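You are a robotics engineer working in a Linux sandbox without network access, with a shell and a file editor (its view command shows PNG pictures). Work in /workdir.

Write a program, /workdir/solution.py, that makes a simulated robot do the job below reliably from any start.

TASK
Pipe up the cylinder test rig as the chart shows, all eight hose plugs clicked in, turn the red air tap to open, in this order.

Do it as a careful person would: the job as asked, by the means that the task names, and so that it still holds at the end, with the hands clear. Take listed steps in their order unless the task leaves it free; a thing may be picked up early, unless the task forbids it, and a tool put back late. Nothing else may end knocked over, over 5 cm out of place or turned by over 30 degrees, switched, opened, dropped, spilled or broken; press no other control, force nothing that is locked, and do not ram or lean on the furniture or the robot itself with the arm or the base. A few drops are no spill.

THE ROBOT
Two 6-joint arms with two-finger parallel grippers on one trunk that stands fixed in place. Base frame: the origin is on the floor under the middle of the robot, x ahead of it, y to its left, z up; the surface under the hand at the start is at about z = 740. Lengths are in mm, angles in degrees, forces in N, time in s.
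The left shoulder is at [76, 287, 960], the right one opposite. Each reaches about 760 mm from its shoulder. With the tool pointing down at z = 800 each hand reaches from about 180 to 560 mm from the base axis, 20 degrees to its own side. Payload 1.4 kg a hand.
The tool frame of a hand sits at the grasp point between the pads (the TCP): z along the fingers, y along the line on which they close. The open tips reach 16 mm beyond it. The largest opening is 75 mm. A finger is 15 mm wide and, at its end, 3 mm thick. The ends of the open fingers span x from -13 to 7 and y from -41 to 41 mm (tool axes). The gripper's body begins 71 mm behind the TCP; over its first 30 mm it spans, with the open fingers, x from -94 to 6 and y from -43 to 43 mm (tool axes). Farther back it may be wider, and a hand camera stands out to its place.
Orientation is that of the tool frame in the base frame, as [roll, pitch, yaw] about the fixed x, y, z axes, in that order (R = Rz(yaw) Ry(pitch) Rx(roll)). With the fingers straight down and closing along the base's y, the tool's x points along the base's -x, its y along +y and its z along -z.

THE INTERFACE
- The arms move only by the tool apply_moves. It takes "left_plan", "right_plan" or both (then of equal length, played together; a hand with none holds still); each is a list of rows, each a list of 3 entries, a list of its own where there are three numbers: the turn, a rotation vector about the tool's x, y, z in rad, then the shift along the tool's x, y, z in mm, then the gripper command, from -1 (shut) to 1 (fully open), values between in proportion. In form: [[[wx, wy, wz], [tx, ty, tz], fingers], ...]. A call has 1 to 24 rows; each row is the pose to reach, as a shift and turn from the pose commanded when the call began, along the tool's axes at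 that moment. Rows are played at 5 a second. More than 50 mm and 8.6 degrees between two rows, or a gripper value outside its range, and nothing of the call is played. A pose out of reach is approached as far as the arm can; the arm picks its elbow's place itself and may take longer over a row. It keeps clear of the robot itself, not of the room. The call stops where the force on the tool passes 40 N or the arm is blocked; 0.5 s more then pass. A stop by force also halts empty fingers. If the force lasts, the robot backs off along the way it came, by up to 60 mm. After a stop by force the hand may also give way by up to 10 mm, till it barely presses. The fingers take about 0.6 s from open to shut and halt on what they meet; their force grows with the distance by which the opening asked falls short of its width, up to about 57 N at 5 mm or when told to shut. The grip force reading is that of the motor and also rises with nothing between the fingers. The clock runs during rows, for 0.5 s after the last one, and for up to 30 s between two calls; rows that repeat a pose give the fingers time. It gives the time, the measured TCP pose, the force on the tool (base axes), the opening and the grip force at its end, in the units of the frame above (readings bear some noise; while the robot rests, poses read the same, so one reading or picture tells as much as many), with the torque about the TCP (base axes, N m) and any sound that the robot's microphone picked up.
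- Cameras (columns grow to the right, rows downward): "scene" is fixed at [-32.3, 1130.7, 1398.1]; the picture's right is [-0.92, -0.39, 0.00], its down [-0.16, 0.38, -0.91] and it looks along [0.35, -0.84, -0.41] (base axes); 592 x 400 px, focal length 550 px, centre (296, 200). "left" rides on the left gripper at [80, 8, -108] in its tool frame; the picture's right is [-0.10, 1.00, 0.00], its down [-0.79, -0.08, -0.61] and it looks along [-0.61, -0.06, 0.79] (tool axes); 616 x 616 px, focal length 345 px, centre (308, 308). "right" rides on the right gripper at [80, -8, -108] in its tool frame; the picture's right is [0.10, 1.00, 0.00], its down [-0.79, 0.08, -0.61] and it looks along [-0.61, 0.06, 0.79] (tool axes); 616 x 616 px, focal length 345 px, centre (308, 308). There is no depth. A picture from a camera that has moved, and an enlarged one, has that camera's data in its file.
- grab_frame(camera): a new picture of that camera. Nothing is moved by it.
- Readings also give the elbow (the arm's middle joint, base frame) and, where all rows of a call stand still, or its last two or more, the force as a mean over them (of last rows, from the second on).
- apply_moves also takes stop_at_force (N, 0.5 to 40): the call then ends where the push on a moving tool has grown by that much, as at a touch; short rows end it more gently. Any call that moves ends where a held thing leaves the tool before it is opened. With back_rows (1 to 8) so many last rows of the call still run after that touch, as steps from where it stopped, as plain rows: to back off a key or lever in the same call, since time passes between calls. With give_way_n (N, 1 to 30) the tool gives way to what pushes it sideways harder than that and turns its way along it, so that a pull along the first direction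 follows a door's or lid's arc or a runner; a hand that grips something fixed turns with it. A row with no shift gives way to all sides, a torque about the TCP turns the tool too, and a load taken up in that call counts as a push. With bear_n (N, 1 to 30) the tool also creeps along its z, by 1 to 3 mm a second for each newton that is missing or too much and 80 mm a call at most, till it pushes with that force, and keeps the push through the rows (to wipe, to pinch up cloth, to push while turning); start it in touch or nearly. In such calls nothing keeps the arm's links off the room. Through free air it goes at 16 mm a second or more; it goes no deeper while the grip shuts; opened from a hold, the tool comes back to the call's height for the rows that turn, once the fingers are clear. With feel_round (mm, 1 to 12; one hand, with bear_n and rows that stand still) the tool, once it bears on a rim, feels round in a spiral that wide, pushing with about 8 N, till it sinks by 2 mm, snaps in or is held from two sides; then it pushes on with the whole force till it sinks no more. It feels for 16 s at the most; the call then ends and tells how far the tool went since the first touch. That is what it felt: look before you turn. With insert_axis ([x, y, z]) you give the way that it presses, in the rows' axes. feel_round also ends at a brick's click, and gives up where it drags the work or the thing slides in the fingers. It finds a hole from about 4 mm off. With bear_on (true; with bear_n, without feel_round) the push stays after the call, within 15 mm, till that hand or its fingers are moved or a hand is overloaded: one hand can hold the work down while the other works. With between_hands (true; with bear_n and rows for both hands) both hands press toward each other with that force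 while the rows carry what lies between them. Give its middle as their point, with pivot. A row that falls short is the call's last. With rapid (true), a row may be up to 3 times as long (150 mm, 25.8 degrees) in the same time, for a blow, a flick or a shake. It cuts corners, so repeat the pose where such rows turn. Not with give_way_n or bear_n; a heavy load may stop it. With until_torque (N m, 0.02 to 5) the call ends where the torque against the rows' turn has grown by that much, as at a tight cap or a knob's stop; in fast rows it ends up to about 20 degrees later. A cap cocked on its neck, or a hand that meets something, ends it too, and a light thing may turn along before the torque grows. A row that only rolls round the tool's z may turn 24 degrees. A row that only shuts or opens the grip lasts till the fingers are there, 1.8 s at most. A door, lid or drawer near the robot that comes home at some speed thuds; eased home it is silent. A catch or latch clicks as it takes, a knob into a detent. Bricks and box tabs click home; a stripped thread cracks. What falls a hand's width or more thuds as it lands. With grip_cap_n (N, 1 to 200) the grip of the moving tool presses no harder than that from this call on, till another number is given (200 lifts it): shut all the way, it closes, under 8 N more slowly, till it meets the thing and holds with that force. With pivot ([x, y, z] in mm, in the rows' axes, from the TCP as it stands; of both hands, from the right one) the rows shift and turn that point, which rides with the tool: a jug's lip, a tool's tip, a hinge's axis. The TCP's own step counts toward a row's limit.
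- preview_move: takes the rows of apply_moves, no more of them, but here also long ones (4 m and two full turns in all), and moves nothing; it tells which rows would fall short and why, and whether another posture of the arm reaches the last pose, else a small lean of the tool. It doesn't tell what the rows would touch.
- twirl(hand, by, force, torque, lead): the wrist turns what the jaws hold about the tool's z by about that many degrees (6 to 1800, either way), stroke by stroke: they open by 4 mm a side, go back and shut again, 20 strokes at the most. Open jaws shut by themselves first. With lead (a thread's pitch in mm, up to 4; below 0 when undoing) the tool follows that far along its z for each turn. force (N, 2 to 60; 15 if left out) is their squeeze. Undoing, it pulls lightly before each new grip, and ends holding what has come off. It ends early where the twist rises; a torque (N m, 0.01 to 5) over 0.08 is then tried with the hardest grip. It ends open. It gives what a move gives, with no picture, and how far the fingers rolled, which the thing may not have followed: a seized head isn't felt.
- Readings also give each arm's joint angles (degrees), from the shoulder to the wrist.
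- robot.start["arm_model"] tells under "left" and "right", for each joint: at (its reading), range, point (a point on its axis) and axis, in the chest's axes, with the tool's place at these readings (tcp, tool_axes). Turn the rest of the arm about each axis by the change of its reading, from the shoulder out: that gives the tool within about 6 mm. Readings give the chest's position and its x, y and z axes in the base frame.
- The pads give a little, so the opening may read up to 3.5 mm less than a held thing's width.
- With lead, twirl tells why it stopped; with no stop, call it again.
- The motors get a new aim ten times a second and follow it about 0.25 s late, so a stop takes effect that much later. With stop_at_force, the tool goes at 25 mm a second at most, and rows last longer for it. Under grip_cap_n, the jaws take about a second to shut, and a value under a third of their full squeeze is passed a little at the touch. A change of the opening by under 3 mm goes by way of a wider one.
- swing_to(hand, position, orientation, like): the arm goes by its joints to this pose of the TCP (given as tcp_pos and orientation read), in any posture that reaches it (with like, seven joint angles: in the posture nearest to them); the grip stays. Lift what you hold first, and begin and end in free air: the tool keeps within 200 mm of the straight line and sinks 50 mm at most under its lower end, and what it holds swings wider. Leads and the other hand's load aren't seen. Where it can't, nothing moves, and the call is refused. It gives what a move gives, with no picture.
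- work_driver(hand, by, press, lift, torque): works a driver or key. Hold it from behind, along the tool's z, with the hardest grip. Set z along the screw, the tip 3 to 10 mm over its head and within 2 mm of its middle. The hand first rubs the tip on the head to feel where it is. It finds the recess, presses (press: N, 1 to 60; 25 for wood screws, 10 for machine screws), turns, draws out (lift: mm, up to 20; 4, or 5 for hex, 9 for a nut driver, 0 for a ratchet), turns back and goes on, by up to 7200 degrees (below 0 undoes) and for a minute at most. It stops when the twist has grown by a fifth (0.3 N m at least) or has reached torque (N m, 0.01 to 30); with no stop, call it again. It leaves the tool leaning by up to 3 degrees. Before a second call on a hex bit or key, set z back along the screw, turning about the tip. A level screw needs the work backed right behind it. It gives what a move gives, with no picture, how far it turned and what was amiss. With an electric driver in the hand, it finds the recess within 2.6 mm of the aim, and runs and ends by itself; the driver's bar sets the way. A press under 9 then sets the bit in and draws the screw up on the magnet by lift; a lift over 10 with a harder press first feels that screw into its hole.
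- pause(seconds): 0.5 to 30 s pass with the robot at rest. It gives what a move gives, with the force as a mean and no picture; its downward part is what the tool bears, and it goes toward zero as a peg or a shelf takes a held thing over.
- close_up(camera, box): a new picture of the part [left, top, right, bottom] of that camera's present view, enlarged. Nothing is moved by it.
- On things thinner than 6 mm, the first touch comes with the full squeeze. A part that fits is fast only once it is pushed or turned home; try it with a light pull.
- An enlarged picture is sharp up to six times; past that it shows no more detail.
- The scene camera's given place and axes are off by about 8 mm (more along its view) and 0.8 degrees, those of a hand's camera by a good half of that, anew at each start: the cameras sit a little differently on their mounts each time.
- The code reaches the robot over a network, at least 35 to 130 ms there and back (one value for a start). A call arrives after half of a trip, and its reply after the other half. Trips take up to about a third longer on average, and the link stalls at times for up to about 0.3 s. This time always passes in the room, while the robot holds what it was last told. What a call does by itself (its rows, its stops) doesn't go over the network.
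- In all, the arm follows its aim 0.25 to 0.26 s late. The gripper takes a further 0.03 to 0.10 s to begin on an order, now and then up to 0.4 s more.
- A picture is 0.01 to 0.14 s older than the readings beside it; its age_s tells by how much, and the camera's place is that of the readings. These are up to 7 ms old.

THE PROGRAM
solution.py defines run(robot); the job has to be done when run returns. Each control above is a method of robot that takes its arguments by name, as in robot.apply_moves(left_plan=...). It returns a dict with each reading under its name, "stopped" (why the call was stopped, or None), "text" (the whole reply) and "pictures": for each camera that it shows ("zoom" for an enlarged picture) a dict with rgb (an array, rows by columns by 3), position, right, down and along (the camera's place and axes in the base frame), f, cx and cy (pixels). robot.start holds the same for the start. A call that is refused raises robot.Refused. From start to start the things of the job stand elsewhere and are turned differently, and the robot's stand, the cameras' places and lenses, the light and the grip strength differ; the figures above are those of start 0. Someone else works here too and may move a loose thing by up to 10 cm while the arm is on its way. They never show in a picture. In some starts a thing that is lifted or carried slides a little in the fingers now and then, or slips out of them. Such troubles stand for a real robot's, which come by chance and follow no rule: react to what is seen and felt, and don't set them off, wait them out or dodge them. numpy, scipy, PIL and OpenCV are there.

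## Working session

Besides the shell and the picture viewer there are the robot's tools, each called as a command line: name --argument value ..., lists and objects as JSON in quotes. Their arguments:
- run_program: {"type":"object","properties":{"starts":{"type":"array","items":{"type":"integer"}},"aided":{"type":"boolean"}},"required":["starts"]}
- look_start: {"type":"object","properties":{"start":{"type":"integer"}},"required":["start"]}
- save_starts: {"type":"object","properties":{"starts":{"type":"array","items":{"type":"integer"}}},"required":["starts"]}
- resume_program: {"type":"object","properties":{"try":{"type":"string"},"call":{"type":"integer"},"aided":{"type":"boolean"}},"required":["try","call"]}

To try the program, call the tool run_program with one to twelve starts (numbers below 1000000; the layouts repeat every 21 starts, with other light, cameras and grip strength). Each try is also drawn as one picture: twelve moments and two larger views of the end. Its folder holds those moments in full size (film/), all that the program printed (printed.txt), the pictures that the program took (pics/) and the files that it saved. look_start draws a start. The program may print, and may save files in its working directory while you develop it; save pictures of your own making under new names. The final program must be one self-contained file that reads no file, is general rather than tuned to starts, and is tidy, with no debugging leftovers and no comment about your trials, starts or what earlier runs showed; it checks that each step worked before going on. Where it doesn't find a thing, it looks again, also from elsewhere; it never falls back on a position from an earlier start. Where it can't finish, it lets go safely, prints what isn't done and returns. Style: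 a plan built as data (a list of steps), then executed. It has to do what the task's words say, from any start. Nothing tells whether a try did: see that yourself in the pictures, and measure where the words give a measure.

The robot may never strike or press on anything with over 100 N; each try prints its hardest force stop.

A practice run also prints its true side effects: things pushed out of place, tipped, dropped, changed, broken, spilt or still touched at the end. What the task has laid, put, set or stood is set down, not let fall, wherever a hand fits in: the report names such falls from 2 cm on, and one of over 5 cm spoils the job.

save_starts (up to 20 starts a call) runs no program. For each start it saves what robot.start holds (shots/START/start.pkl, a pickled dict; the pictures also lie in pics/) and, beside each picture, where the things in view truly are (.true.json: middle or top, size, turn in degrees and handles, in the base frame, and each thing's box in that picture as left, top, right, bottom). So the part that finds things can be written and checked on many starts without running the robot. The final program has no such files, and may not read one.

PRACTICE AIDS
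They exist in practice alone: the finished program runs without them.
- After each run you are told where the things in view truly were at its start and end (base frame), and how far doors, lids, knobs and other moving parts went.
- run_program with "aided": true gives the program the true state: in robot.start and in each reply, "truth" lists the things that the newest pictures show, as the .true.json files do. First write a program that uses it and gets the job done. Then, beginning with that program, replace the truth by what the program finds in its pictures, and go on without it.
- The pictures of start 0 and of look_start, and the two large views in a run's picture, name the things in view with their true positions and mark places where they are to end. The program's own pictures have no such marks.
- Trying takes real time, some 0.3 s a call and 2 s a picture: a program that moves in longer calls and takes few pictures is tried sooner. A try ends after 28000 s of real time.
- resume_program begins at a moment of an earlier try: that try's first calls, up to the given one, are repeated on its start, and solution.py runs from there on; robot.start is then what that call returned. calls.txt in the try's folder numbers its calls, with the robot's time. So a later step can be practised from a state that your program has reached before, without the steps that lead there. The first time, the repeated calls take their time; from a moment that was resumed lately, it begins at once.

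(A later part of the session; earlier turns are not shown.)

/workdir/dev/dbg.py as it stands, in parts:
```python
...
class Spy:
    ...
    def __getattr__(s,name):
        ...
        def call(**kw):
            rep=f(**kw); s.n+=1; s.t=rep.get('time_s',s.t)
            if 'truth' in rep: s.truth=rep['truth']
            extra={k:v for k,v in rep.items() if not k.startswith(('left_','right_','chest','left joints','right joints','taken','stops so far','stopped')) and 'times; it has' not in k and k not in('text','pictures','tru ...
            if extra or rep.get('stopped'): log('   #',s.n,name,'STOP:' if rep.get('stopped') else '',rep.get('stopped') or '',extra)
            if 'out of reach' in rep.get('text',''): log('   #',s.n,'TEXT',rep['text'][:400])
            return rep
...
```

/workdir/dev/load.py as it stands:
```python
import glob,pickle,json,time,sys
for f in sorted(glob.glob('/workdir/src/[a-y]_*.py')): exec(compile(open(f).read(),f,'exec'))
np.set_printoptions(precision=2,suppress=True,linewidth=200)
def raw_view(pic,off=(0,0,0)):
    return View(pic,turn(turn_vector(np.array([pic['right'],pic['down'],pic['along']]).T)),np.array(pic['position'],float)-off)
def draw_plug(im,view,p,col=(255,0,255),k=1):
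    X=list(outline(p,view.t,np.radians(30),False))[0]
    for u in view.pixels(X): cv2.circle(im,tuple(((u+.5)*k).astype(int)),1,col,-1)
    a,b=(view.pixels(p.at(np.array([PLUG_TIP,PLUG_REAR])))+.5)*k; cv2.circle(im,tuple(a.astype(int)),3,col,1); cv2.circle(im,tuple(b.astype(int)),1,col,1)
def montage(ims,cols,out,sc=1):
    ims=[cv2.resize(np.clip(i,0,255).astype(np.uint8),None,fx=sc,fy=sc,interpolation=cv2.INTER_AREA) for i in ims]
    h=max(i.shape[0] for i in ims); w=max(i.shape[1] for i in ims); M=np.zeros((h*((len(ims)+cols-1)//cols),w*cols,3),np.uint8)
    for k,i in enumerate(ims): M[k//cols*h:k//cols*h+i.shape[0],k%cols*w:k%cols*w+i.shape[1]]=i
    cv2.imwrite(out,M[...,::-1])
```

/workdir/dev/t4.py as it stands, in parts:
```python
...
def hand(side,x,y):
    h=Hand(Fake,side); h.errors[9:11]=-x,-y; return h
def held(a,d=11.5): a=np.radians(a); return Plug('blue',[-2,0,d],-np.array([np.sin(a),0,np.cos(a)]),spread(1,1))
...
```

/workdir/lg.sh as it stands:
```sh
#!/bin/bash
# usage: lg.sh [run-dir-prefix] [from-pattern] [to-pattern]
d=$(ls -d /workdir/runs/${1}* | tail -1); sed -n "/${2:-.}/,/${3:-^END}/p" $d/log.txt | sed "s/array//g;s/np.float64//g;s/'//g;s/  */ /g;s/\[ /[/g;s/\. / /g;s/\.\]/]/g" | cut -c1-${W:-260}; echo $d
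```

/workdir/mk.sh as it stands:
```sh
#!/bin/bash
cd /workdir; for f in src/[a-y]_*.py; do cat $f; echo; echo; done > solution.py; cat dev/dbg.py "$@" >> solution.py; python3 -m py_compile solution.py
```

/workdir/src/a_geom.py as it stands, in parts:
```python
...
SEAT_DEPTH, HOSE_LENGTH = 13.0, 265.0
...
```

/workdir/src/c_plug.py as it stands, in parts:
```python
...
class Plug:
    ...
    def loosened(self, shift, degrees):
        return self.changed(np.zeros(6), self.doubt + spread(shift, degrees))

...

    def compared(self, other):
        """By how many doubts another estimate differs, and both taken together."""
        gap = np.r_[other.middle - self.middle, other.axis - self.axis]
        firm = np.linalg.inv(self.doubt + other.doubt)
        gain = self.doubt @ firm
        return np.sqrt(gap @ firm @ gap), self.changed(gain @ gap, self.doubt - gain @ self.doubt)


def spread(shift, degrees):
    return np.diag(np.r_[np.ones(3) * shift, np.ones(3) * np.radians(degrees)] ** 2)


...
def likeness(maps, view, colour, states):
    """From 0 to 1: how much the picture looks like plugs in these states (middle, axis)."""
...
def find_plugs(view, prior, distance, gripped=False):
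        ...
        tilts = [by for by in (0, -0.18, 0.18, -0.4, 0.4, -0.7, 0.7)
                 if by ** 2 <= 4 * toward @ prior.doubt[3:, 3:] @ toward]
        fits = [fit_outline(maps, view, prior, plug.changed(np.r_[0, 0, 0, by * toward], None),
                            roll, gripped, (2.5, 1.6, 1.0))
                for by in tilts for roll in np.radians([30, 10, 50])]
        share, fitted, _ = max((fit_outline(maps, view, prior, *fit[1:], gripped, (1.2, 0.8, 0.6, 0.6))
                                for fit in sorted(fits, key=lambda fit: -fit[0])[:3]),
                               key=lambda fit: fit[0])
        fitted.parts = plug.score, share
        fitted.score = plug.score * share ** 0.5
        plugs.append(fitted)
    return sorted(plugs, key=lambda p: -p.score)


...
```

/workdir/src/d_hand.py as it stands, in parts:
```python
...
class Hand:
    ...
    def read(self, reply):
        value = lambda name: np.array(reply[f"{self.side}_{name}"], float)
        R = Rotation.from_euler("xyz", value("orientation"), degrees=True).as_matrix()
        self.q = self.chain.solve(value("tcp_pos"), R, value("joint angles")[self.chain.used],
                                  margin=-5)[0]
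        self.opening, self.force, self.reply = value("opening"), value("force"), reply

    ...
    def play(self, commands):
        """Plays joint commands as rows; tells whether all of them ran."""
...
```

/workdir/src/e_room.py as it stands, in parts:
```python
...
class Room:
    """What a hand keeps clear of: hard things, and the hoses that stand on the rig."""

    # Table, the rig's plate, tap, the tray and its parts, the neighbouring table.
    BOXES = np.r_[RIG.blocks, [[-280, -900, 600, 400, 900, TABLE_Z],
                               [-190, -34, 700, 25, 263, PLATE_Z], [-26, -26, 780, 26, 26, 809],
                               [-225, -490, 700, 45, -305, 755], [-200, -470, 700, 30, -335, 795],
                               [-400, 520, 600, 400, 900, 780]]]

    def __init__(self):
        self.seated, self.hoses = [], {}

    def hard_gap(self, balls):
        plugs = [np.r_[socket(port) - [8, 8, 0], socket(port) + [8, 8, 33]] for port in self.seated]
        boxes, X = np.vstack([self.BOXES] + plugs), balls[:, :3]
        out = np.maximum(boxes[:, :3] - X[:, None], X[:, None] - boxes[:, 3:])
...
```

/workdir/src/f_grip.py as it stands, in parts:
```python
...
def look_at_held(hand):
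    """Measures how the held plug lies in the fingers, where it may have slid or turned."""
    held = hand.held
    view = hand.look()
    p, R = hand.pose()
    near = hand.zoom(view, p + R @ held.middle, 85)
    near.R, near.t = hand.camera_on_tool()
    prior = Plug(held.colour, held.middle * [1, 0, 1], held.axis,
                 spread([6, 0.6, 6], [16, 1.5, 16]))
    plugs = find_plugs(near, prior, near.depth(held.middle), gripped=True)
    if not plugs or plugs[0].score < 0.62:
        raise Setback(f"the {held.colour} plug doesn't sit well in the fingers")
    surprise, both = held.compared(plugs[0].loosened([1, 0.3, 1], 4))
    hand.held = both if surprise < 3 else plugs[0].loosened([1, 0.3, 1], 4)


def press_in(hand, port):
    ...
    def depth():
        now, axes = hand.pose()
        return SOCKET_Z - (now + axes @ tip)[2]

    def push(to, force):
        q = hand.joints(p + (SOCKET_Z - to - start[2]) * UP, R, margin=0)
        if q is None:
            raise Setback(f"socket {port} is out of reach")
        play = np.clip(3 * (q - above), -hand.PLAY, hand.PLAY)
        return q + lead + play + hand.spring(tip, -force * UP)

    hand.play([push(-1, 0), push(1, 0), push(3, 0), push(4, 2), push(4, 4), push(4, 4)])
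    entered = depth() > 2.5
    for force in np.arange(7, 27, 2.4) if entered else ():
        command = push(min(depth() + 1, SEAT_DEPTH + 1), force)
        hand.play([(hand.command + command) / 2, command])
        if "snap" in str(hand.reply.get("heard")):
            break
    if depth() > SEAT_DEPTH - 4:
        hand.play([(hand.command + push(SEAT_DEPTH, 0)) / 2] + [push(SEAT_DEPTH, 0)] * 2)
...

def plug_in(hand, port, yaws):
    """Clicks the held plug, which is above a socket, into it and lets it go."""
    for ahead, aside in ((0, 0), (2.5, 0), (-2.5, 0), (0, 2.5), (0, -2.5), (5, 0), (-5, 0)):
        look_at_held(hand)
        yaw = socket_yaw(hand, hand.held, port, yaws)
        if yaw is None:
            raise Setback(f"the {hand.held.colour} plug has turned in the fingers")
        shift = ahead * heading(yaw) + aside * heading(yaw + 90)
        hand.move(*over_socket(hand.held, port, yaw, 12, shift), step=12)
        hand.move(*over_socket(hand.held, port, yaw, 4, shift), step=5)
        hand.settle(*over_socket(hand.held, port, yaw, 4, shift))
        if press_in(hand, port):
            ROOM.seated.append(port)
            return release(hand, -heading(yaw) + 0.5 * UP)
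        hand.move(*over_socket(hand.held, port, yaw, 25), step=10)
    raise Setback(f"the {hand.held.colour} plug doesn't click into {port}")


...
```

```bash
cd /workdir && python3 dev/t1.py; python3 - <<'E'
def sub(f,a,b):
    s=open(f).read(); assert a in s,(f,a); open(f,'w').write(s.replace(a,b))
s=open('src/c_plug.py').read(); a=s.index('\n    def compared('); b=s.index('\n\ndef spread('); open('src/c_plug.py','w').write(s[:a]+s[b:])
sub('src/f_grip.py','''                 spread([6, 0.6, 6], [16, 1.5, 16]))''','''                 spread([6, 0.8, 6], [22, 1.5, 22]))''')
sub('src/f_grip.py','''plugs[0].score < 0.62''','''plugs[0].score < 0.65''')
sub('src/f_grip.py','''    surprise, both = held.compared(plugs[0].loosened([1, 0.3, 1], 4))
    hand.held = both if surprise < 3 else plugs[0].loosened([1, 0.3, 1], 4)
''','''    hand.held = plugs[0]
''')
sub('src/e_room.py','[-400, 520, 600, 400, 900, 780]','[-400, 525, 600, 400, 900, 800]')
sub('dev/dbg.py',"rep=f(**kw); s.n+=1;","rep=f(**kw); s.n+=1;")
E
head -30 runs/014_start0/calls.txt | cut -c1-100
```

```text
186
110.51059222221375
[ 0.13  0.11 -0.09  0.36  0.71  0.92  0.61]
[0.45 0.6  0.36 1.61 0.09 0.09 0.07]
[[-1.14 -1.23 -1.34 -7.38  0.4   0.59  0.28]
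 [-0.81 -1.   -0.87 -2.5   0.43  0.7   0.43]
 [-0.59 -0.85 -0.6  -1.82  0.55  0.74  0.5 ]
 [ 0.87  1.15  0.45  1.97  0.82  1.    0.7 ]
 [ 1.36  1.9   0.92 10.82  0.85  1.    0.74]]
536 ['0.68 17ly 0.89 0.58 e1', '0.62 0ry 0.89 0.49 e176', '0.61 17ly 0.85 0.52 e2', '0.56 4lb 0.71 0.63 e1', '0.55 5ry 0.87 0.40 e153', '0.54 17ly 0.81 0.44 e11', '0.53 14ry 0.80 0.44 e194', '0.53 9ry 0.85 0.39 e177', '0.53 7ry 0.82 0.42 e194', '0.53 0ry 0.89 0.35 e176', '0.53 16ry 0.79 0.45 e220', '0.52 9ry 0.81 0.42 e217', '0.52 7ry 0.78 0.44 e109', '0.50 19ry 0.75 0.44 e135', '0.50 12ly 0.78 0.41 e141', '0.49 16ry 0.73 0.46 e7'] [0.37 0.45]
2 ['4l', '17l']
1 3.0 s apply_moves
2 4.4 s apply_moves
3 4.4 s grab_frame
4 6.7 s apply_moves
5 6.8 s grab_frame
6 9.7 s apply_moves
7 9.8 s grab_frame
8 13.7 s apply_moves
9 13.7 s grab_frame
10 16.2 s apply_moves
11 16.2 s grab_frame
12 19.2 s apply_moves
13 19.3 s grab_frame
14 22.9 s apply_moves
15 22.9 s grab_frame
16 25.7 s apply_moves
17 25.8 s grab_frame
18 27.7 s apply_moves
19 30.5 s apply_moves
20 30.6 s grab_frame
21 30.7 s close_up
22 32.0 s apply_moves
23 32.9 s apply_moves
24 33.9 s apply_moves
25 34.9 s apply_moves
26 36.5 s apply_moves
27 37.4 s apply_moves
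28 38.8 s apply_moves
29 40.4 s apply_moves
30 46.0 s apply_moves
```

```bash
cd /workdir && python3 - <<'E'
def sub(f,a,b):
    s=open(f).read(); assert a in s,(f,a); open(f,'w').write(s.replace(a,b))
sub('src/c_plug.py','''        fitted.parts = plug.score, share
        fitted.score = plug.score * share ** 0.5
        plugs.append(fitted)
''','''        alike = {colour: likeness(maps, view, colour, np.r_[fitted.middle, fitted.axis][None])[0]
                 for colour in ("blue", "yellow")}
        if max(alike, key=alike.get) == prior.colour:
            fitted.parts = plug.score, share
            fitted.score = plug.score * share ** 0.5
            plugs.append(fitted)
''')
s=open('src/f_grip.py').read()
a=s.index('    hand.play([push(-1, 0)'); b=s.index('def plug_in(')
s=s[:a]+'''    def ease(command):
        hand.play([(hand.command + command) / 2, command])
        return "snap" in str(hand.reply.get("heard"))

    hand.play([push(-1, 0), push(1, 0), push(3, 0), push(4, 2), push(4, 4), push(4, 4)])
    holds = False
    if 2.5 < depth() < 10:
        clicked = any(ease(push(min(depth() + 1, SEAT_DEPTH + 1), force))
                      for force in np.arange(7, 27, 2.4))
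        ease(push(SEAT_DEPTH, 0))
        for force in (5,) if clicked else (5, 10, 15):
            ease(push(min(depth() - 2, SEAT_DEPTH - 3), -force))
        holds = depth() > SEAT_DEPTH - (5 if clicked else 8)
    ease(push(SEAT_DEPTH if holds else -6, 0))
    hand.trend = np.zeros(6)
    return holds


'''+s[b:]
open('src/f_grip.py','w').write(s)
E
./mk.sh dev/none.py
```

```text
(no output)
```

run_program --starts '[0]' --aided true

```text
start 0: the program ran to its end; ended at 409 s after 296 calls; force stops 0; side effects: none; picture: runs/016_start0/film.png
truly, at the start (base frame, mm): yellow air hose middle [432.0, 359.0, 744.0]; yellow hose plug middle [346.0, 400.0, 748.0], turned 81.0 degrees; yellow hose plug middle [337.0, 347.0, 748.0], turned 81.0 degrees; blue air hose middle [396.0, 261.0, 744.0]; blue hose plug middle [305.0, 291.0, 748.0], turned 88.0 degrees; blue hose plug middle [303.0, 237.0, 748.0], turned 88.0 degrees; yellow air hose middle [396.0, -195.0, 744.0]; yellow hose plug middle [318.0, -139.0, 748.0], turned 71.0 degrees; yellow hose plug middle [300.0, -190.0, 748.0], turned 71.0 degrees; blue air hose middle [554.0, -289.0, 744.0]; blue hose plug middle [477.0, -233.0, 748.0], turned 71.0 degrees; blue hose plug middle [459.0, -284.0, 748.0], turned 70.0 degrees; red air tap middle [516.0, -55.0, 796.0], turned to 0.0 degrees (shut 0.0, open -90.0); valve bonnet middle [331.0, -422.0, 767.0], turned 90.0 degrees; valve bonnet middle [394.0, -420.0, 767.0], turned 85.0 degrees
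truly, at the end (base frame, mm): yellow air hose middle [491.0, 129.0, 895.0]; yellow hose plug middle [519.0, 170.0, 806.0], turned 29.0 degrees; yellow hose plug middle [444.0, 86.0, 806.0], turned 119.0 degrees; blue air hose middle [485.0, 145.0, 892.0]; blue hose plug middle [444.0, 175.0, 806.0], turned 26.0 degrees; blue hose plug middle [519.0, 120.0, 806.0], turned 35.0 degrees; yellow air hose middle [400.0, 30.0, 785.0]; yellow hose plug middle [463.0, -46.0, 761.0], turned -121.0 degrees; yellow hose plug middle [482.0, 7.0, 761.0], turned -129.0 degrees; blue air hose middle [554.0, -289.0, 744.0]; blue hose plug middle [477.0, -233.0, 748.0], turned 71.0 degrees; blue hose plug middle [459.0, -284.0, 748.0], turned 70.0 degrees; red air tap middle [516.0, -55.0, 796.0], turned to 0.0 degrees (shut 0.0, open -90.0); piping chart middle [679.0, 63.0, 873.0], turned -92.0 degrees; valve bonnet middle [394.0, -420.0, 767.0], turned 85.0 degrees; valve bonnet middle [454.0, -422.0, 767.0], turned 91.0 degrees
truly, parts that move: red air tap turns from 0 (shut) to -90 (open) degrees: 0 at the start, 0 to 0 on the way, 0 at the end
yellow hose into 1: no loose yellow plug is to be seen
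yellow hose into 3: stopped in row 2 (right hand): the arm was blocked; the commanded pose is now the measured one
yellow hose into 3: no loose yellow plug is to be seen
yellow hose into 3: no loose yellow plug is to be seen
yellow hose into 3: no loose yellow plug is to be seen
Not done: yellow hose into 3; blue hose into C; blue hose into 4; open the air tap; take the hand clear
```

```bash
cd /workdir && ./lg.sh 016 | grep -v -E '^ travel|heldfit'
```

```text
STEP make room right #0 t0
STEP find the rig left #1 t3
STEP blue hose into A left #13 t20
 survey [[-212.7 346.5 748.1] az-2 t89 s0.83 d[1.3 0.5 0.1] Ty88t90, [-214.6 292.7 748.3] az-2 t89 s0.83 d[1.4 0.7 0.3] Ty88t90]
 loose #21 agree 55 [[-216.5 345.8 750.2] az-2 t91 s0.88 d[-2.5 -0.2 2.2] Ty88t90]
 took #28 t40 [-210.9 345.3 761 ][-2 -28 0] F[-0 1 -1] op12.8 [-4.1 0 10 ] a62.6 b-0.0
 held #35 t51 [-77.8 239.5 848.5][-65 63 -0] F[0 -0 2] op12.8 [-3.9 -0.1 9.2] a62.7 b0.1 | [-73.7 230.4 843.2] az-14 t0 s0.84 d[-0.7 -0.6 0.2] Ty26t0
 # 42 apply_moves {heard: snap}
 press A True [0.4 0.4 4.8] (-1,1,-4.4|5) (-1,3,-8.6|8) (-1,2,-10.9|12) (-2,2,-12.2|14) (-3,2,-16.8|14) (-1,0,-13.2|6) (-0,0,-11.4|-5) (-1,0,-12.8|1)
 released #48 t67 [-105.8 295.4 843.2][-65 63 -0] F[0 -2 -4] op34.0
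STEP blue hose into 2 left #49 t67
 loose #52 agree 220 [[-117 203.9 770.7] az-97 t10 s0.52 d[-1 0.9 -2.3] Ty28t10]
 loose #55 agree 216 [[-117.3 203.4 772 ] az-175 t5 s0.52 d[-1.3 -0.6 -1 ] Ty29t10]
 took #59 t82 [-125.6 204.2 779.6][-5 61 1] F[-2 -0 2] op12.8 [-1.9 -0 8.9] a55.9 b-0.0
 held #65 t88 [-7.7 175 851 ][5 56 0] F[-4 3 1] op12.8 [-4 -0.2 10.8] a56.2 b0.3 | [3.4 175.8 843.6] az21 t1 s0.82 d[1.4 1.8 0.6] Ty35t1
 # 71 apply_moves {heard: snap}
 press 2 True [0.7 -0.4 3.8] (-1,-0,-5.0|6) (-1,-1,-9.3|8) (-1,-0,-12.0|11) (-3,0,-17.8|14) (1,1,-13.1|3) (2,1,-10.5|-4) (0,-0,-13.0|4)
 released #77 t104 [-74 168 845.6][5 57 0] F[3 -1 -2] op34.0
STEP yellow hose into B left #78 t104
 survey [[-172.6 455.7 748.5] az-9 t89 s0.84 d[0.4 0.7 0.5] Ty81t90, [-180.9 402.6 747.7] az-9 t88 s0.82 d[1.1 0.6 -0.3] Ty81t90]
 loose #87 agree 53 [[-183.7 402.6 750.5] az-9 t90 s0.87 d[-1.7 0.6 2.5] Ty81t90]
 took #90 t124 [-176 402.5 763.6][-9 -27 0] F[-0 -0 2] op12.8 [-2.3 -0 13.5] a63.0 b0.0
 held #96 t134 [-87.2 133.2 851.9][30 63 0] F[-0 0 1] op12.8 [-2.8 -0.2 13.7] a64.3 b0.2 | [-75.6 139.8 843.7] az31 t1 s0.80 d[-0.6 -1.2 -0.3] Ty120t1
 settle [0.6 -0.9 -0.1] [0.8 0.1 0.3] [-0.5 1.1 -0.6] [-0.7 0.8 -0 ] [0.6 -0.8 0.2]
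 # 107 apply_moves {heard: snap}
 press B True [0.6 -0.9 4.2] (-0,0,-5.1|6) (-2,-2,-10.1|8) (-1,-1,-11.7|11) (-1,-1,-13.0|13) (-2,-1,-17.7|14) (0,1,-13.2|-0) (1,2,-11.8|-7) (0,1,-13.3|2)
 released #113 t153 [-141.7 104 844.3][30 64 1] F[1 0 -2] op34.0
STEP yellow hose into 1 left #114 t153
 loose #117 agree 202 [[-64.3 177.1 787.4] az-100 t7 s0.57 d[25.7 -9.9 -17.6] Ty116t7]
 loose #120 agree 181 []
 loose #121 agree 181 [[-64 197.5 783.3] az65 t7 s0.52 d[23 10.5 -21.7] Ty116t2]
 loose #124 agree 212 []
 loose #125 agree 212 []
 loose #126 agree 212 [[-54.5 197.8 786.6] az3 t11 s0.56 d[8.5 2.8 -18.4] Ty88t18]
 loose #129 agree 137 []
 loose #130 agree 137 []
 loose #131 agree 137 []
 loose #132 agree 137 []
PRINT yellow hose into 1: no loose yellow plug is to be seen
 released #135 t176 [-183.8 188.1 891.2][-9 51 -0] F[4 -1 -0] op34.0
 loose #138 agree 218 []
 loose #141 agree 181 [[-64.5 198.6 795.1] az-177 t12 s0.58 d[11.5 3.6 -9.9] Ty110t17]
 loose #144 agree 205 []
 loose #145 agree 205 []
 loose #148 agree 214 []
 loose #149 agree 214 []
 loose #153 agree 156 [[-57.4 193.9 794.1] az170 t10 s0.72 d[-0.4 -0.1 0.1] Ty116t10]
 took #157 t210 [-69.2 191.5 800.5][15 65 -4] F[-2 1 2] op13.2 [-2.6 -0 11.7] a55.8 b-0.0
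 held #165 t221 [-2.9 234.5 853.8][-65 56 0] F[-6 0 1] op13.2 [-2.1 -0.2 9.2] a50.1 b-0.0 | [0.9 226.1 846 ] az119 t6 s0.87 d[-1.1 -1.9 1 ] Ty30t7
 # 174 apply_moves {heard: snap}
 press 1 True [-0.8 0.4 3.4] (-1,0,-4.0|4) (-1,1,-8.1|6) (-2,0,-10.1|10) (-3,1,-14.1|13) (-3,0,-16.8|16) (-1,-1,-12.3|1) (-0,-1,-10.7|-5) (-0,-1,-12.6|4)
 released #180 t240 [-32.6 289.9 845.4][-65 50 -1] F[2 -0 -0] op34.0
STEP make room left #181 t240
STEP find the rig right #182 t244
STEP yellow hose into D right #192 t266
 survey [[-201.2 -84.4 748.3] az-19 t89 s0.83 d[-0.2 -0.4 0.3] Ty71t90, [-220.8 -135.7 747 ] az-21 t85 s0.83 d[-1.8 -0.7 -1 ] Ty71t90]
 loose #200 agree 52 [[-203.2 -86 750 ] az-20 t90 s0.89 d[-2.2 -2 2 ] Ty71t90]
 took #203 t291 [-196 -87.9 761.8][-20 -27 0] F[0 -2 0] op12.8 [-2.1 -0 12 ] a62.9 b0.0
 held #209 t301 [-157.2 81.5 851.4][55 63 -0] F[1 0 2] op12.8 [-1.9 0.1 12.5] a63.9 b-0.2 | [-150.5 91.3 842.9] az48 t1 s0.78 d[-0.5 0.3 -0.1] Ty145t1
 # 215 apply_moves {heard: snap}
 press D True [-0 0.7 3.8] (-0,-1,-5.6|6) (-1,-1,-9.2|9) (-1,-2,-12.0|10) (-3,-3,-17.8|12) (-1,0,-13.0|4) (1,1,-10.8|-4) (0,-1,-12.6|-0)
 released #221 t316 [-191.6 29.9 846.8][55 65 -0] F[2 3 -4] op34.0
STEP yellow hose into 3 right #222 t316
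 loose #225 agree 221 [[-101.8 66.6 773.4] az-57 t10 s0.69 d[0.2 -1.4 0.4] Ty148t9]
 loose #228 agree 188 []
 loose #229 agree 188 [[-99 72.3 773.6] az16 t17 s0.71 d[-2 -0.7 1.6] Ty145t18]
 loose #232 agree 107 [[-101 71.1 773.3] az-34 t10 s0.67 d[0 -0.9 0.3] Ty151t10]
 took #237 t338 [-104.9 62.6 780.5][55 56 10] F[-0 -1 0] op13.2 [-3.2 0 9.4] a55.9 b-0.0
 held #243 t344 [-14.4 113.3 838.1][61 54 1] F[-11 -6 -3] op13.2 [-2.4 -0.1 7.6] a51.1 b-0.3 | [-10.7 120.1 831 ] az-101 t3 s0.69 d[2.3 -1.9 2 ] Ty153t2
 press 3 False [0.2 -0.9 3.4] (3,-2,-2.1|1) (3,-1,1.7|-8)
 held #252 t353 [-14.7 113.9 838.7][61 48 1] F[-6 -3 -8] op13.2 [-2.4 -0.1 7.6] a51.6 b-0.2 | [-11.4 120 830.8] az40 t4 s0.70 d[3.6 -1 4.8] Ty152t4
 # 255 apply_moves STOP: stopped in row 2 (right hand): the arm was blocked; the commanded pose is now the measured one {}
PRINT yellow hose into 3: stopped in row 2 (right hand): the arm was blocked; the commanded pose is now the measured one
 released #259 t362 [-36.9 72.8 861.2][61 50 0] F[5 4 -4] op34.4
 # 260 apply_moves {heard: pop, thud}
 loose #262 agree 221 []
 loose #265 agree 176 []
 loose #268 agree 130 []
PRINT yellow hose into 3: no loose yellow plug is to be seen
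 released #271 t379 [-96.5 -34.7 900 ][103 36 -0] F[2 2 -2] op34.0
 loose #274 agree 198 []
 loose #277 agree 178 []
 loose #280 agree 127 []
PRINT yellow hose into 3: no loose yellow plug is to be seen
 released #283 t394 [-94.5 -34.7 899.1][103 36 -0] F[0 1 -1] op34.0
 loose #286 agree 201 []
 loose #289 agree 177 []
 loose #292 agree 122 []
PRINT yellow hose into 3: no loose yellow plug is to be seen
 released #295 t409 [-91.7 -31.8 898.2][102 36 -1] F[-4 -1 -2] op34.0
PRINT Not done: yellow hose into 3; blue hose into C; blue hose into 4; open the air tap; take the hand clear
END 296 408.7
/workdir/runs/016_start0
```

View /workdir/runs/016_start0/film.png

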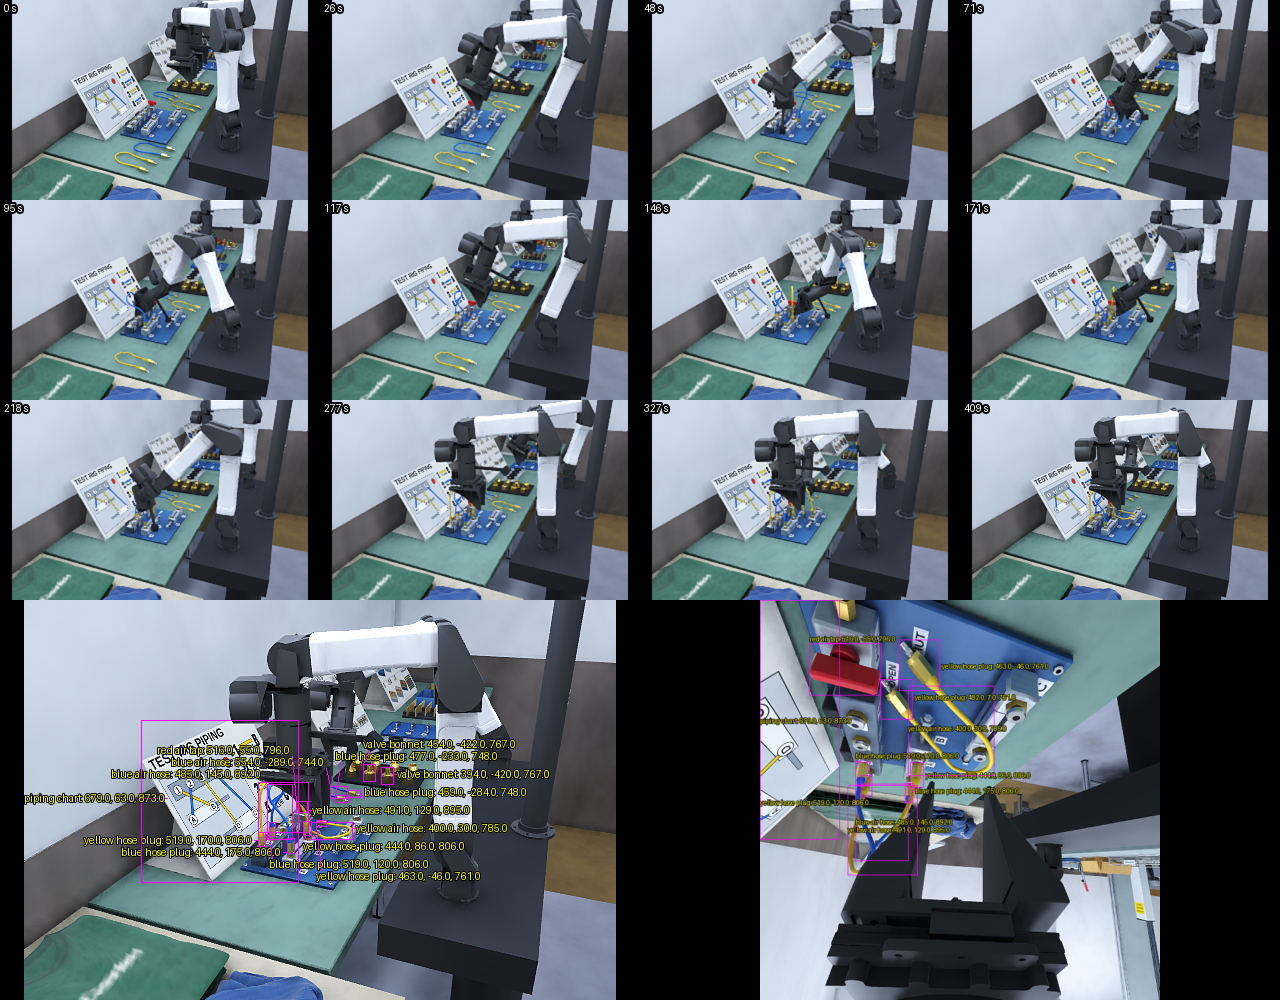

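```bash
cd /workdir && ls runs/016_start0/pics | grep png | sed 's/.png//' | tail -42 | tr '\n' ' '
```

```text
215_right 217_right 220_right 222_right 224_right 226_right 229_right 232_right 233_zoom 242_right 243_zoom 257_zoom 259_right 260_zoom 262_right 263_zoom 264_zoom 267_right 268_zoom 278_right 279_zoom 288_right 289_zoom 299_right 300_zoom 302_right 303_zoom 305_right 306_zoom 311_right 312_zoom 314_right 315_zoom 318_right 319_zoom 324_right 325_zoom 327_right 328_zoom 330_right 331_zoom 335_zoom 
```

```bash
cd /workdir && ls && wc -l src/*.py dev/*.py && cat src/a_geom.py src/b_view.py
```

```text
__pycache__
dev
lg.sh
mk.sh
mm.py
mont.py
pics
runs
shots
solution.py
src
start0
tr.py
view
   118 src/a_geom.py
   175 src/b_view.py
   201 src/c_plug.py
   246 src/d_hand.py
   106 src/e_room.py
   156 src/f_grip.py
   229 src/g_job.py
    69 src/h_plan.py
    38 dev/ba0.py
    31 dev/ba1.py
    44 dev/base.py
   211 dev/c_plug_old.py
   118 dev/dbg.py
   116 dev/dbg_old.py
    17 dev/e1.py
    26 dev/e10.py
    14 dev/e2.py
    22 dev/e3.py
    32 dev/e4.py
    14 dev/e5.py
    14 dev/e6.py
    21 dev/e7.py
    15 dev/e8.py
    22 dev/e9.py
    34 dev/err.py
    33 dev/kin.py
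    21 dev/lag.py
    14 dev/load.py
     1 dev/none.py
    33 dev/prep.py
    15 dev/t1.py
     8 dev/t2.py
    15 dev/t3.py
    12 dev/t4.py
    12 dev/t5.py
    22 dev/t6.py
    15 dev/t7.py
    25 dev/tips.py
    15 dev/v1.py
    11 dev/v2.py
    25 dev/v3.py
    87 dev/vis.py
    17 dev/ws.py
  2470 total
"""Pipes up the cylinder test rig as its chart shows and then opens the air tap.

All places are given in the rig's own frame: the origin is on the floor under the tap's
pivot, x points to the chart, y to the left, z up (mm). Each hand learns from pictures of
the rig where it truly is in that frame.
"""
import itertools
from typing import NamedTuple

import cv2
import numpy as np
from scipy.optimize import least_squares
from scipy.spatial.distance import cdist
from scipy.spatial.transform import Rotation

EX, EY, UP = np.eye(3)

# ---------------------------------------------------------------- the things of the job

TABLE_Z, PLATE_Z, SOCKET_Z = 740.0, 750.0, 796.0
SOCKETS = {"1": (0, 225), "2": (0, 175), "3": (0, 125), "4": (0, 75),
           "A": (-75, 230), "B": (-75, 140), "C": (-150, 0), "D": (-150, 90)}
RIG_MIDDLE = np.array([-70.0, 110.0, 770.0])
TAP_HANDLE, TAP_OPEN = np.array([0.0, 0.0, 799.0]), -90

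# A plug, measured from the middle of its hexagon toward the hose: its radius along the way,
# where it has round rims (and how many points stand for each), where its flanks are sampled.
PLUG_TIP, HEX_FRONT, HEX_REAR, PLUG_REAR, HEX_R = -27.5, -10.5, 8.6, 18.5, 8.08
PROFILE = np.array([(PLUG_TIP, 1.7), (-26.3, 3.0), (-14.51, 3.0), (-14.5, 6.85),
                    (HEX_REAR - 0.01, 7.0), (HEX_REAR, 5.9), (13.5, 5.9), (PLUG_REAR, 3.85)])
RIMS = ((PLUG_TIP, 8), (-26.3, 8), (-14.51, 8), (-14.5, 28), (PLUG_REAR, 10))
FLANKS = (-25.5, -24, -22.5, -17.5, -16.2, -13.7, -12.6, -11.5, 10.5, 12, 14, 15.2, 16.4, 17.6)
SEAT_DEPTH, HOSE_LENGTH = 13.0, 265.0


# ---------------------------------------------------------------- geometry

def unit(v):
    return v / np.linalg.norm(v, axis=-1, keepdims=True)


def turn(vector):
    """The rotation matrix of a rotation vector."""
    return cv2.Rodrigues(np.asarray(vector, float).reshape(3, 1))[0]


def turn_vector(matrix):
    return Rotation.from_matrix(matrix).as_rotvec()


def turn_between(a, b):
    """The shortest rotation that takes the direction a to b."""
    n = np.cross(a, b)
    return turn(n * np.arctan2(np.linalg.norm(n), a @ b) / (np.linalg.norm(n) + 1e-12))


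def angle_between(a, b):
    return np.degrees(np.arccos(np.clip(unit(a) @ unit(b), -1, 1)))


def apart(p0, R0, p1, R1):
    """How far two poses are apart, in mm, counting a radian as 300 mm."""
    return max(np.linalg.norm(p1 - p0), 300 * np.linalg.norm(cv2.Rodrigues(R0.T @ R1)[0]))


def attitude(yaw, lean):
    """Tool axes for a heading and a lean of the fingers forward from straight down."""
    return turn(UP * np.radians(yaw)) @ turn(-EY * np.radians(lean)) @ np.diag([-1.0, 1, -1])


def socket(name):
    return np.array([*SOCKETS[name], SOCKET_Z], float)


def seat(name):
    """Where the middle of a plug is once it has clicked into a socket."""
    return socket(name) - (PLUG_TIP + SEAT_DEPTH) * UP


class Chain:
    """The six joints of an arm, as the robot itself reckons with them."""

    def __init__(self, model, chest):
        self.used = [i for i, axis in enumerate(model["axis"]) if np.any(axis)]
        self.at = np.array(model["at"])[self.used]
        self.low, self.high = np.array(model["range"])[self.used].T
        self.points = np.array(model["point"])[self.used] + chest
        self.axes = unit(np.array(model["axis"])[self.used])
        self.tcp = np.array(model["tcp"]) + chest
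        self.tool = turn(turn_vector(np.array(model["tool_axes"]).T))

    def links(self, q):
        """The tool's place and axes, and a point on and the axis of each joint."""
        R, t, points, axes = np.eye(3), np.zeros(3), [], []
        for point, axis, angle in zip(self.points, self.axes, np.radians(q - self.at)):
            points.append(R @ point + t)
            axes.append(R @ axis)
            R = R @ turn(axis * angle)
            t = points[-1] - R @ point
        return R @ self.tcp + t, R @ self.tool, np.array(points), np.array(axes)

    def pose(self, q):
        return self.links(q)[:2]

    def solve(self, p, R, q, margin=0.0, offsets=0.0):
        """Joint angles near q for a pose, and by about how many mm they miss it."""
        for _ in range(40):
            now, axes_now, points, axes = self.links(q + offsets)
            miss = np.r_[p - now, 200 * turn_vector(R @ axes_now.T)]
            if np.linalg.norm(miss) < 0.02:
                break
            J = np.r_[np.cross(axes, now - points).T, 200 * axes.T]
            step = np.degrees(np.linalg.solve(J.T @ J + 25 * np.eye(6), J.T @ miss))
            q = np.clip(q + step * min(1, 20 / np.abs(step).max()),
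                        self.low + margin, self.high - margin)
        return q, np.linalg.norm(miss)


# ---------------------------------------------------------------- pictures

class View:
    """A picture with the place (t) and axes (R: right, down, along) of its camera."""

    def __init__(self, picture, R, t):
        self.picture, self.R, self.t = picture, R, t
        self.rgb, self.f = picture["rgb"], picture["f"]
        self.centre = np.array([picture["cx"], picture["cy"]]) - 0.5

    def moved(self, by):
        return View(self.picture, turn(by[:3]) @ self.R, self.t + by[3:])

    def depth(self, X):
        return (X - self.t) @ self.R[:, 2]

    def pixels(self, X):
        Y = (X - self.t) @ self.R
        return Y[..., :2] / np.maximum(Y[..., 2:], 1) * self.f + self.centre

    def ray(self, uv):
        flat = (uv - self.centre) / self.f
        return unit(np.concatenate([flat, np.ones_like(flat[..., :1])], -1) @ self.R.T)

    def at_height(self, uv, z):
        ray = self.ray(uv)
        return self.t + ray * (z - self.t[2]) / np.minimum(ray[..., 2:], -1e-3)

    def shows(self, uv, border=3):
        return ((uv > border) & (uv < np.array(self.rgb.shape[1::-1]) - 1 - border)).all(-1)

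    def edge_normals(self, X, along, outward):
        """Where bits of edge lie in the picture, and their outward normals there."""
        uv = self.pixels(X)
        normal = unit((self.pixels(X + 0.1 * along) - uv)[:, ::-1] * [-1, 1] + 1e-12)
        side = ((self.pixels(X + 0.1 * outward) - uv) * normal).sum(1)
        return uv, normal * np.where(side < 0, -1, 1)[:, None]


def edge_slopes(view, X, normal):
    """How many pixels along its normal an edge goes for each mm that its point moves."""
    Y = (X - view.t) @ view.R
    return np.c_[normal, -(normal * Y[:, :2]).sum(1) / Y[:, 2]] * view.f / Y[:, 2:] @ view.R.T


def blur(image, sigma):
    return cv2.GaussianBlur(image.astype(np.float32), (0, 0), sigma)


def sample(image, uv):
    grid = uv.reshape(-1, uv.shape[-2], 2).astype(np.float32)
    values = cv2.remap(image, grid, None, cv2.INTER_LINEAR, borderMode=cv2.BORDER_REPLICATE)
    return values.reshape(uv.shape[:-1] + image.shape[2:])


def find_edges(image, uv, normal, reach, least, step=0.5):
    """How far along each normal a grey picture falls, or a coloured one changes, most."""
    s = np.arange(-reach - 2 * step, reach + 2.1 * step, step)
    profile = sample(image, uv[:, None] + normal[:, None] * s[:, None])
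    fall, s = profile[:, :-2] - profile[:, 2:], s[2:-2]
    fall = np.linalg.norm(fall, axis=2) if image.ndim == 3 else fall
    before, here, after = fall[:, :-2], fall[:, 1:-1], fall[:, 2:]
    peak = (here >= before) & (here > after) & (here > least)
    best = np.arange(len(uv)), np.argmax(peak * here * (1 - 0.5 * (s / reach) ** 2), 1)
    curve = np.minimum(before - 2 * here + after, -1e-6)[best]
    return s[best[1]] + step / 2 * (before - after)[best] / curve, (peak * here)[best]


def robust_step(J, misses, scale, noise, prior, pull):
    """A Gauss-Newton step that ignores stray edges, and the information behind it."""
    step = np.zeros(J.shape[1])
    for _ in range(6):
        weight = 1 / (1 + ((misses - J @ step) / scale) ** 2) / noise ** 2
        information = J.T @ (J * weight[:, None])
        step = np.linalg.solve(information + prior, J.T @ (weight * misses) + prior @ pull)
    return step, information


# ---------------------------------------------------------------- the rig in a picture

class Rig:
    """The rig's white labels and dark socket holes, and the blocks that may hide them."""

    def __init__(self):
        self.bits = []
        for name, (x, y) in SOCKETS.items():
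            self.hole(socket(name))
            if name.isdigit():
                self.label((-20.5, y, 769.5), UP, 18.4, 20.3)
                self.label((0, y + 18, 784), EX, 18.4, 16.3)
            else:
                self.label((x - 29, y, PLATE_Z), EX, 18.4, 20.3)
        self.label((-53, 0, PLATE_Z), EX, 12.4, 34.4)
        self.label((-31, 41, PLATE_Z), EX, 12.4, 34.4)
        self.X, self.along, self.outward, self.facing = map(np.array, zip(*self.bits))
        self.blocks = np.array(
            [[-20, 50, 740, 20, 255, 783.5], [-92, 127, 740, -58, 243, 784],
             [-167, -13, 740, -133, 103, 784], [-81, 70, 759, -69, 140, 773],
             [-156, 90, 759, -144, 160, 773], [-17, -17, 740, 17, 17, 782]]
            + [[x - 9, y - 9, 770, x + 9, y + 9, 794] for x, y in SOCKETS.values()], float)

    def hole(self, middle):
        for angle in np.arange(12) * np.pi / 6:
            out = np.array([np.cos(angle), np.sin(angle), 0])
            self.bits.append((middle + 3.4 * out, np.cross(UP, out), -out, UP))

    def label(self, middle, up, height, width):
        for out, size, along, length in ((up, height, EY, width), (EY, width, up, height)):
            for side in (-1, 1):
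                for part in (-0.3, -0.1, 0.1, 0.3):
                    X = middle + side * out * size / 2 + along * length * part
                    self.bits.append((X, along, side * out, np.cross(up, EY)))

    def hides(self, eye, X):
        way = (eye - X)[:, None] + 1e-6
        a, b = (self.blocks[:, :3] - X[:, None]) / way, (self.blocks[:, 3:] - X[:, None]) / way
        enter, leave = np.minimum(a, b).max(2), np.maximum(a, b).min(2)
        return ((enter < leave) & (leave > 0.004) & (enter < 1)).any(1)

    def edges(self, view):
        uv, normal = view.edge_normals(self.X, self.along, self.outward)
        seen = ((unit(view.t - self.X) * self.facing).sum(1) > 0.2) & view.shows(uv)
        seen &= (view.depth(self.X) > 30) & ~self.hides(view.t, self.X)
        return self.X[seen], uv[seen], normal[seen]

    def guesses(self, view, reach):
        """Camera poses near the view's at which the labels match the picture best."""
        small = cv2.pyrDown(blur(view.rgb[..., 0], 1.2))
        slope = np.dstack([cv2.Sobel(small, -1, 1, 0), cv2.Sobel(small, -1, 0, 1)])
        slope /= np.linalg.norm(slope, axis=2, keepdims=True) + 60
        slope = np.pad(slope, ((reach, reach), (reach, reach), (0, 0)))
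        way, found = RIG_MIDDLE - view.t, []
        for roll in np.radians(np.arange(-10, 11, 2.5)):
            for nearer in (-0.06, 0, 0.06):
                trial = view.moved(np.r_[unit(way) * roll, way * nearer])
                _, uv, normal = self.edges(trial)
                if len(uv) < 50:
                    continue
                pattern = np.zeros(small.shape + (2,), np.float32)
                np.add.at(pattern, tuple(np.round(uv / 2).astype(int).T[::-1]), -normal)
                _, score, _, at = cv2.minMaxLoc(cv2.matchTemplate(slope, pattern, cv2.TM_CCORR))
                rays = trial.ray(uv.mean(0) + [2 * (np.array(at) - reach), [0, 0]])
                found.append((score, trial.moved(np.r_[np.cross(*rays), 0, 0, 0])))
        return [trial for _, trial in sorted(found, key=lambda f: -f[0])[:5]]

    def fit(self, view, reaches, turn_doubt, shift_doubt):
        """The view with its camera set right, the edges that agree, and their information."""
        red = blur(view.rgb[..., 0], 0.8)
        prior = np.diag([np.radians(turn_doubt) ** -2] * 3 + [shift_doubt ** -2.0] * 3)
        total = np.zeros(6)
        for reach in reaches:
            X, uv, normal = self.edges(view)
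            if len(X) < 10:
                return view, 0, np.zeros((6, 6))
            misses, found = find_edges(red, uv, normal, reach, 5)
            X, normal, misses = X[found > 0], normal[found > 0], misses[found > 0]
            slope = edge_slopes(view, X, normal)
            J = np.c_[np.cross(slope, X - view.t), -slope]
            step, information = robust_step(J, misses, 0.2 * reach, 0.3 * reach, prior, -total)
            view, total = view.moved(step), total + step
        return view, int((np.abs(misses - J @ step) < 0.7).sum()), information

    def white(self, view):
        """Gains that make the labels white."""
        X, uv, normal = self.edges(view)
        colours = sample(blur(view.rgb, 0.8), (uv - 2.5 * normal)[None])[0]
        colours = colours[(colours.min(1) > 110) & (colours.max(1) < 250)]
        if len(colours) < 10:
            return np.ones(3)
        return np.median(colours.mean(1, keepdims=True) / colours, 0)


RIG = Rig()
```

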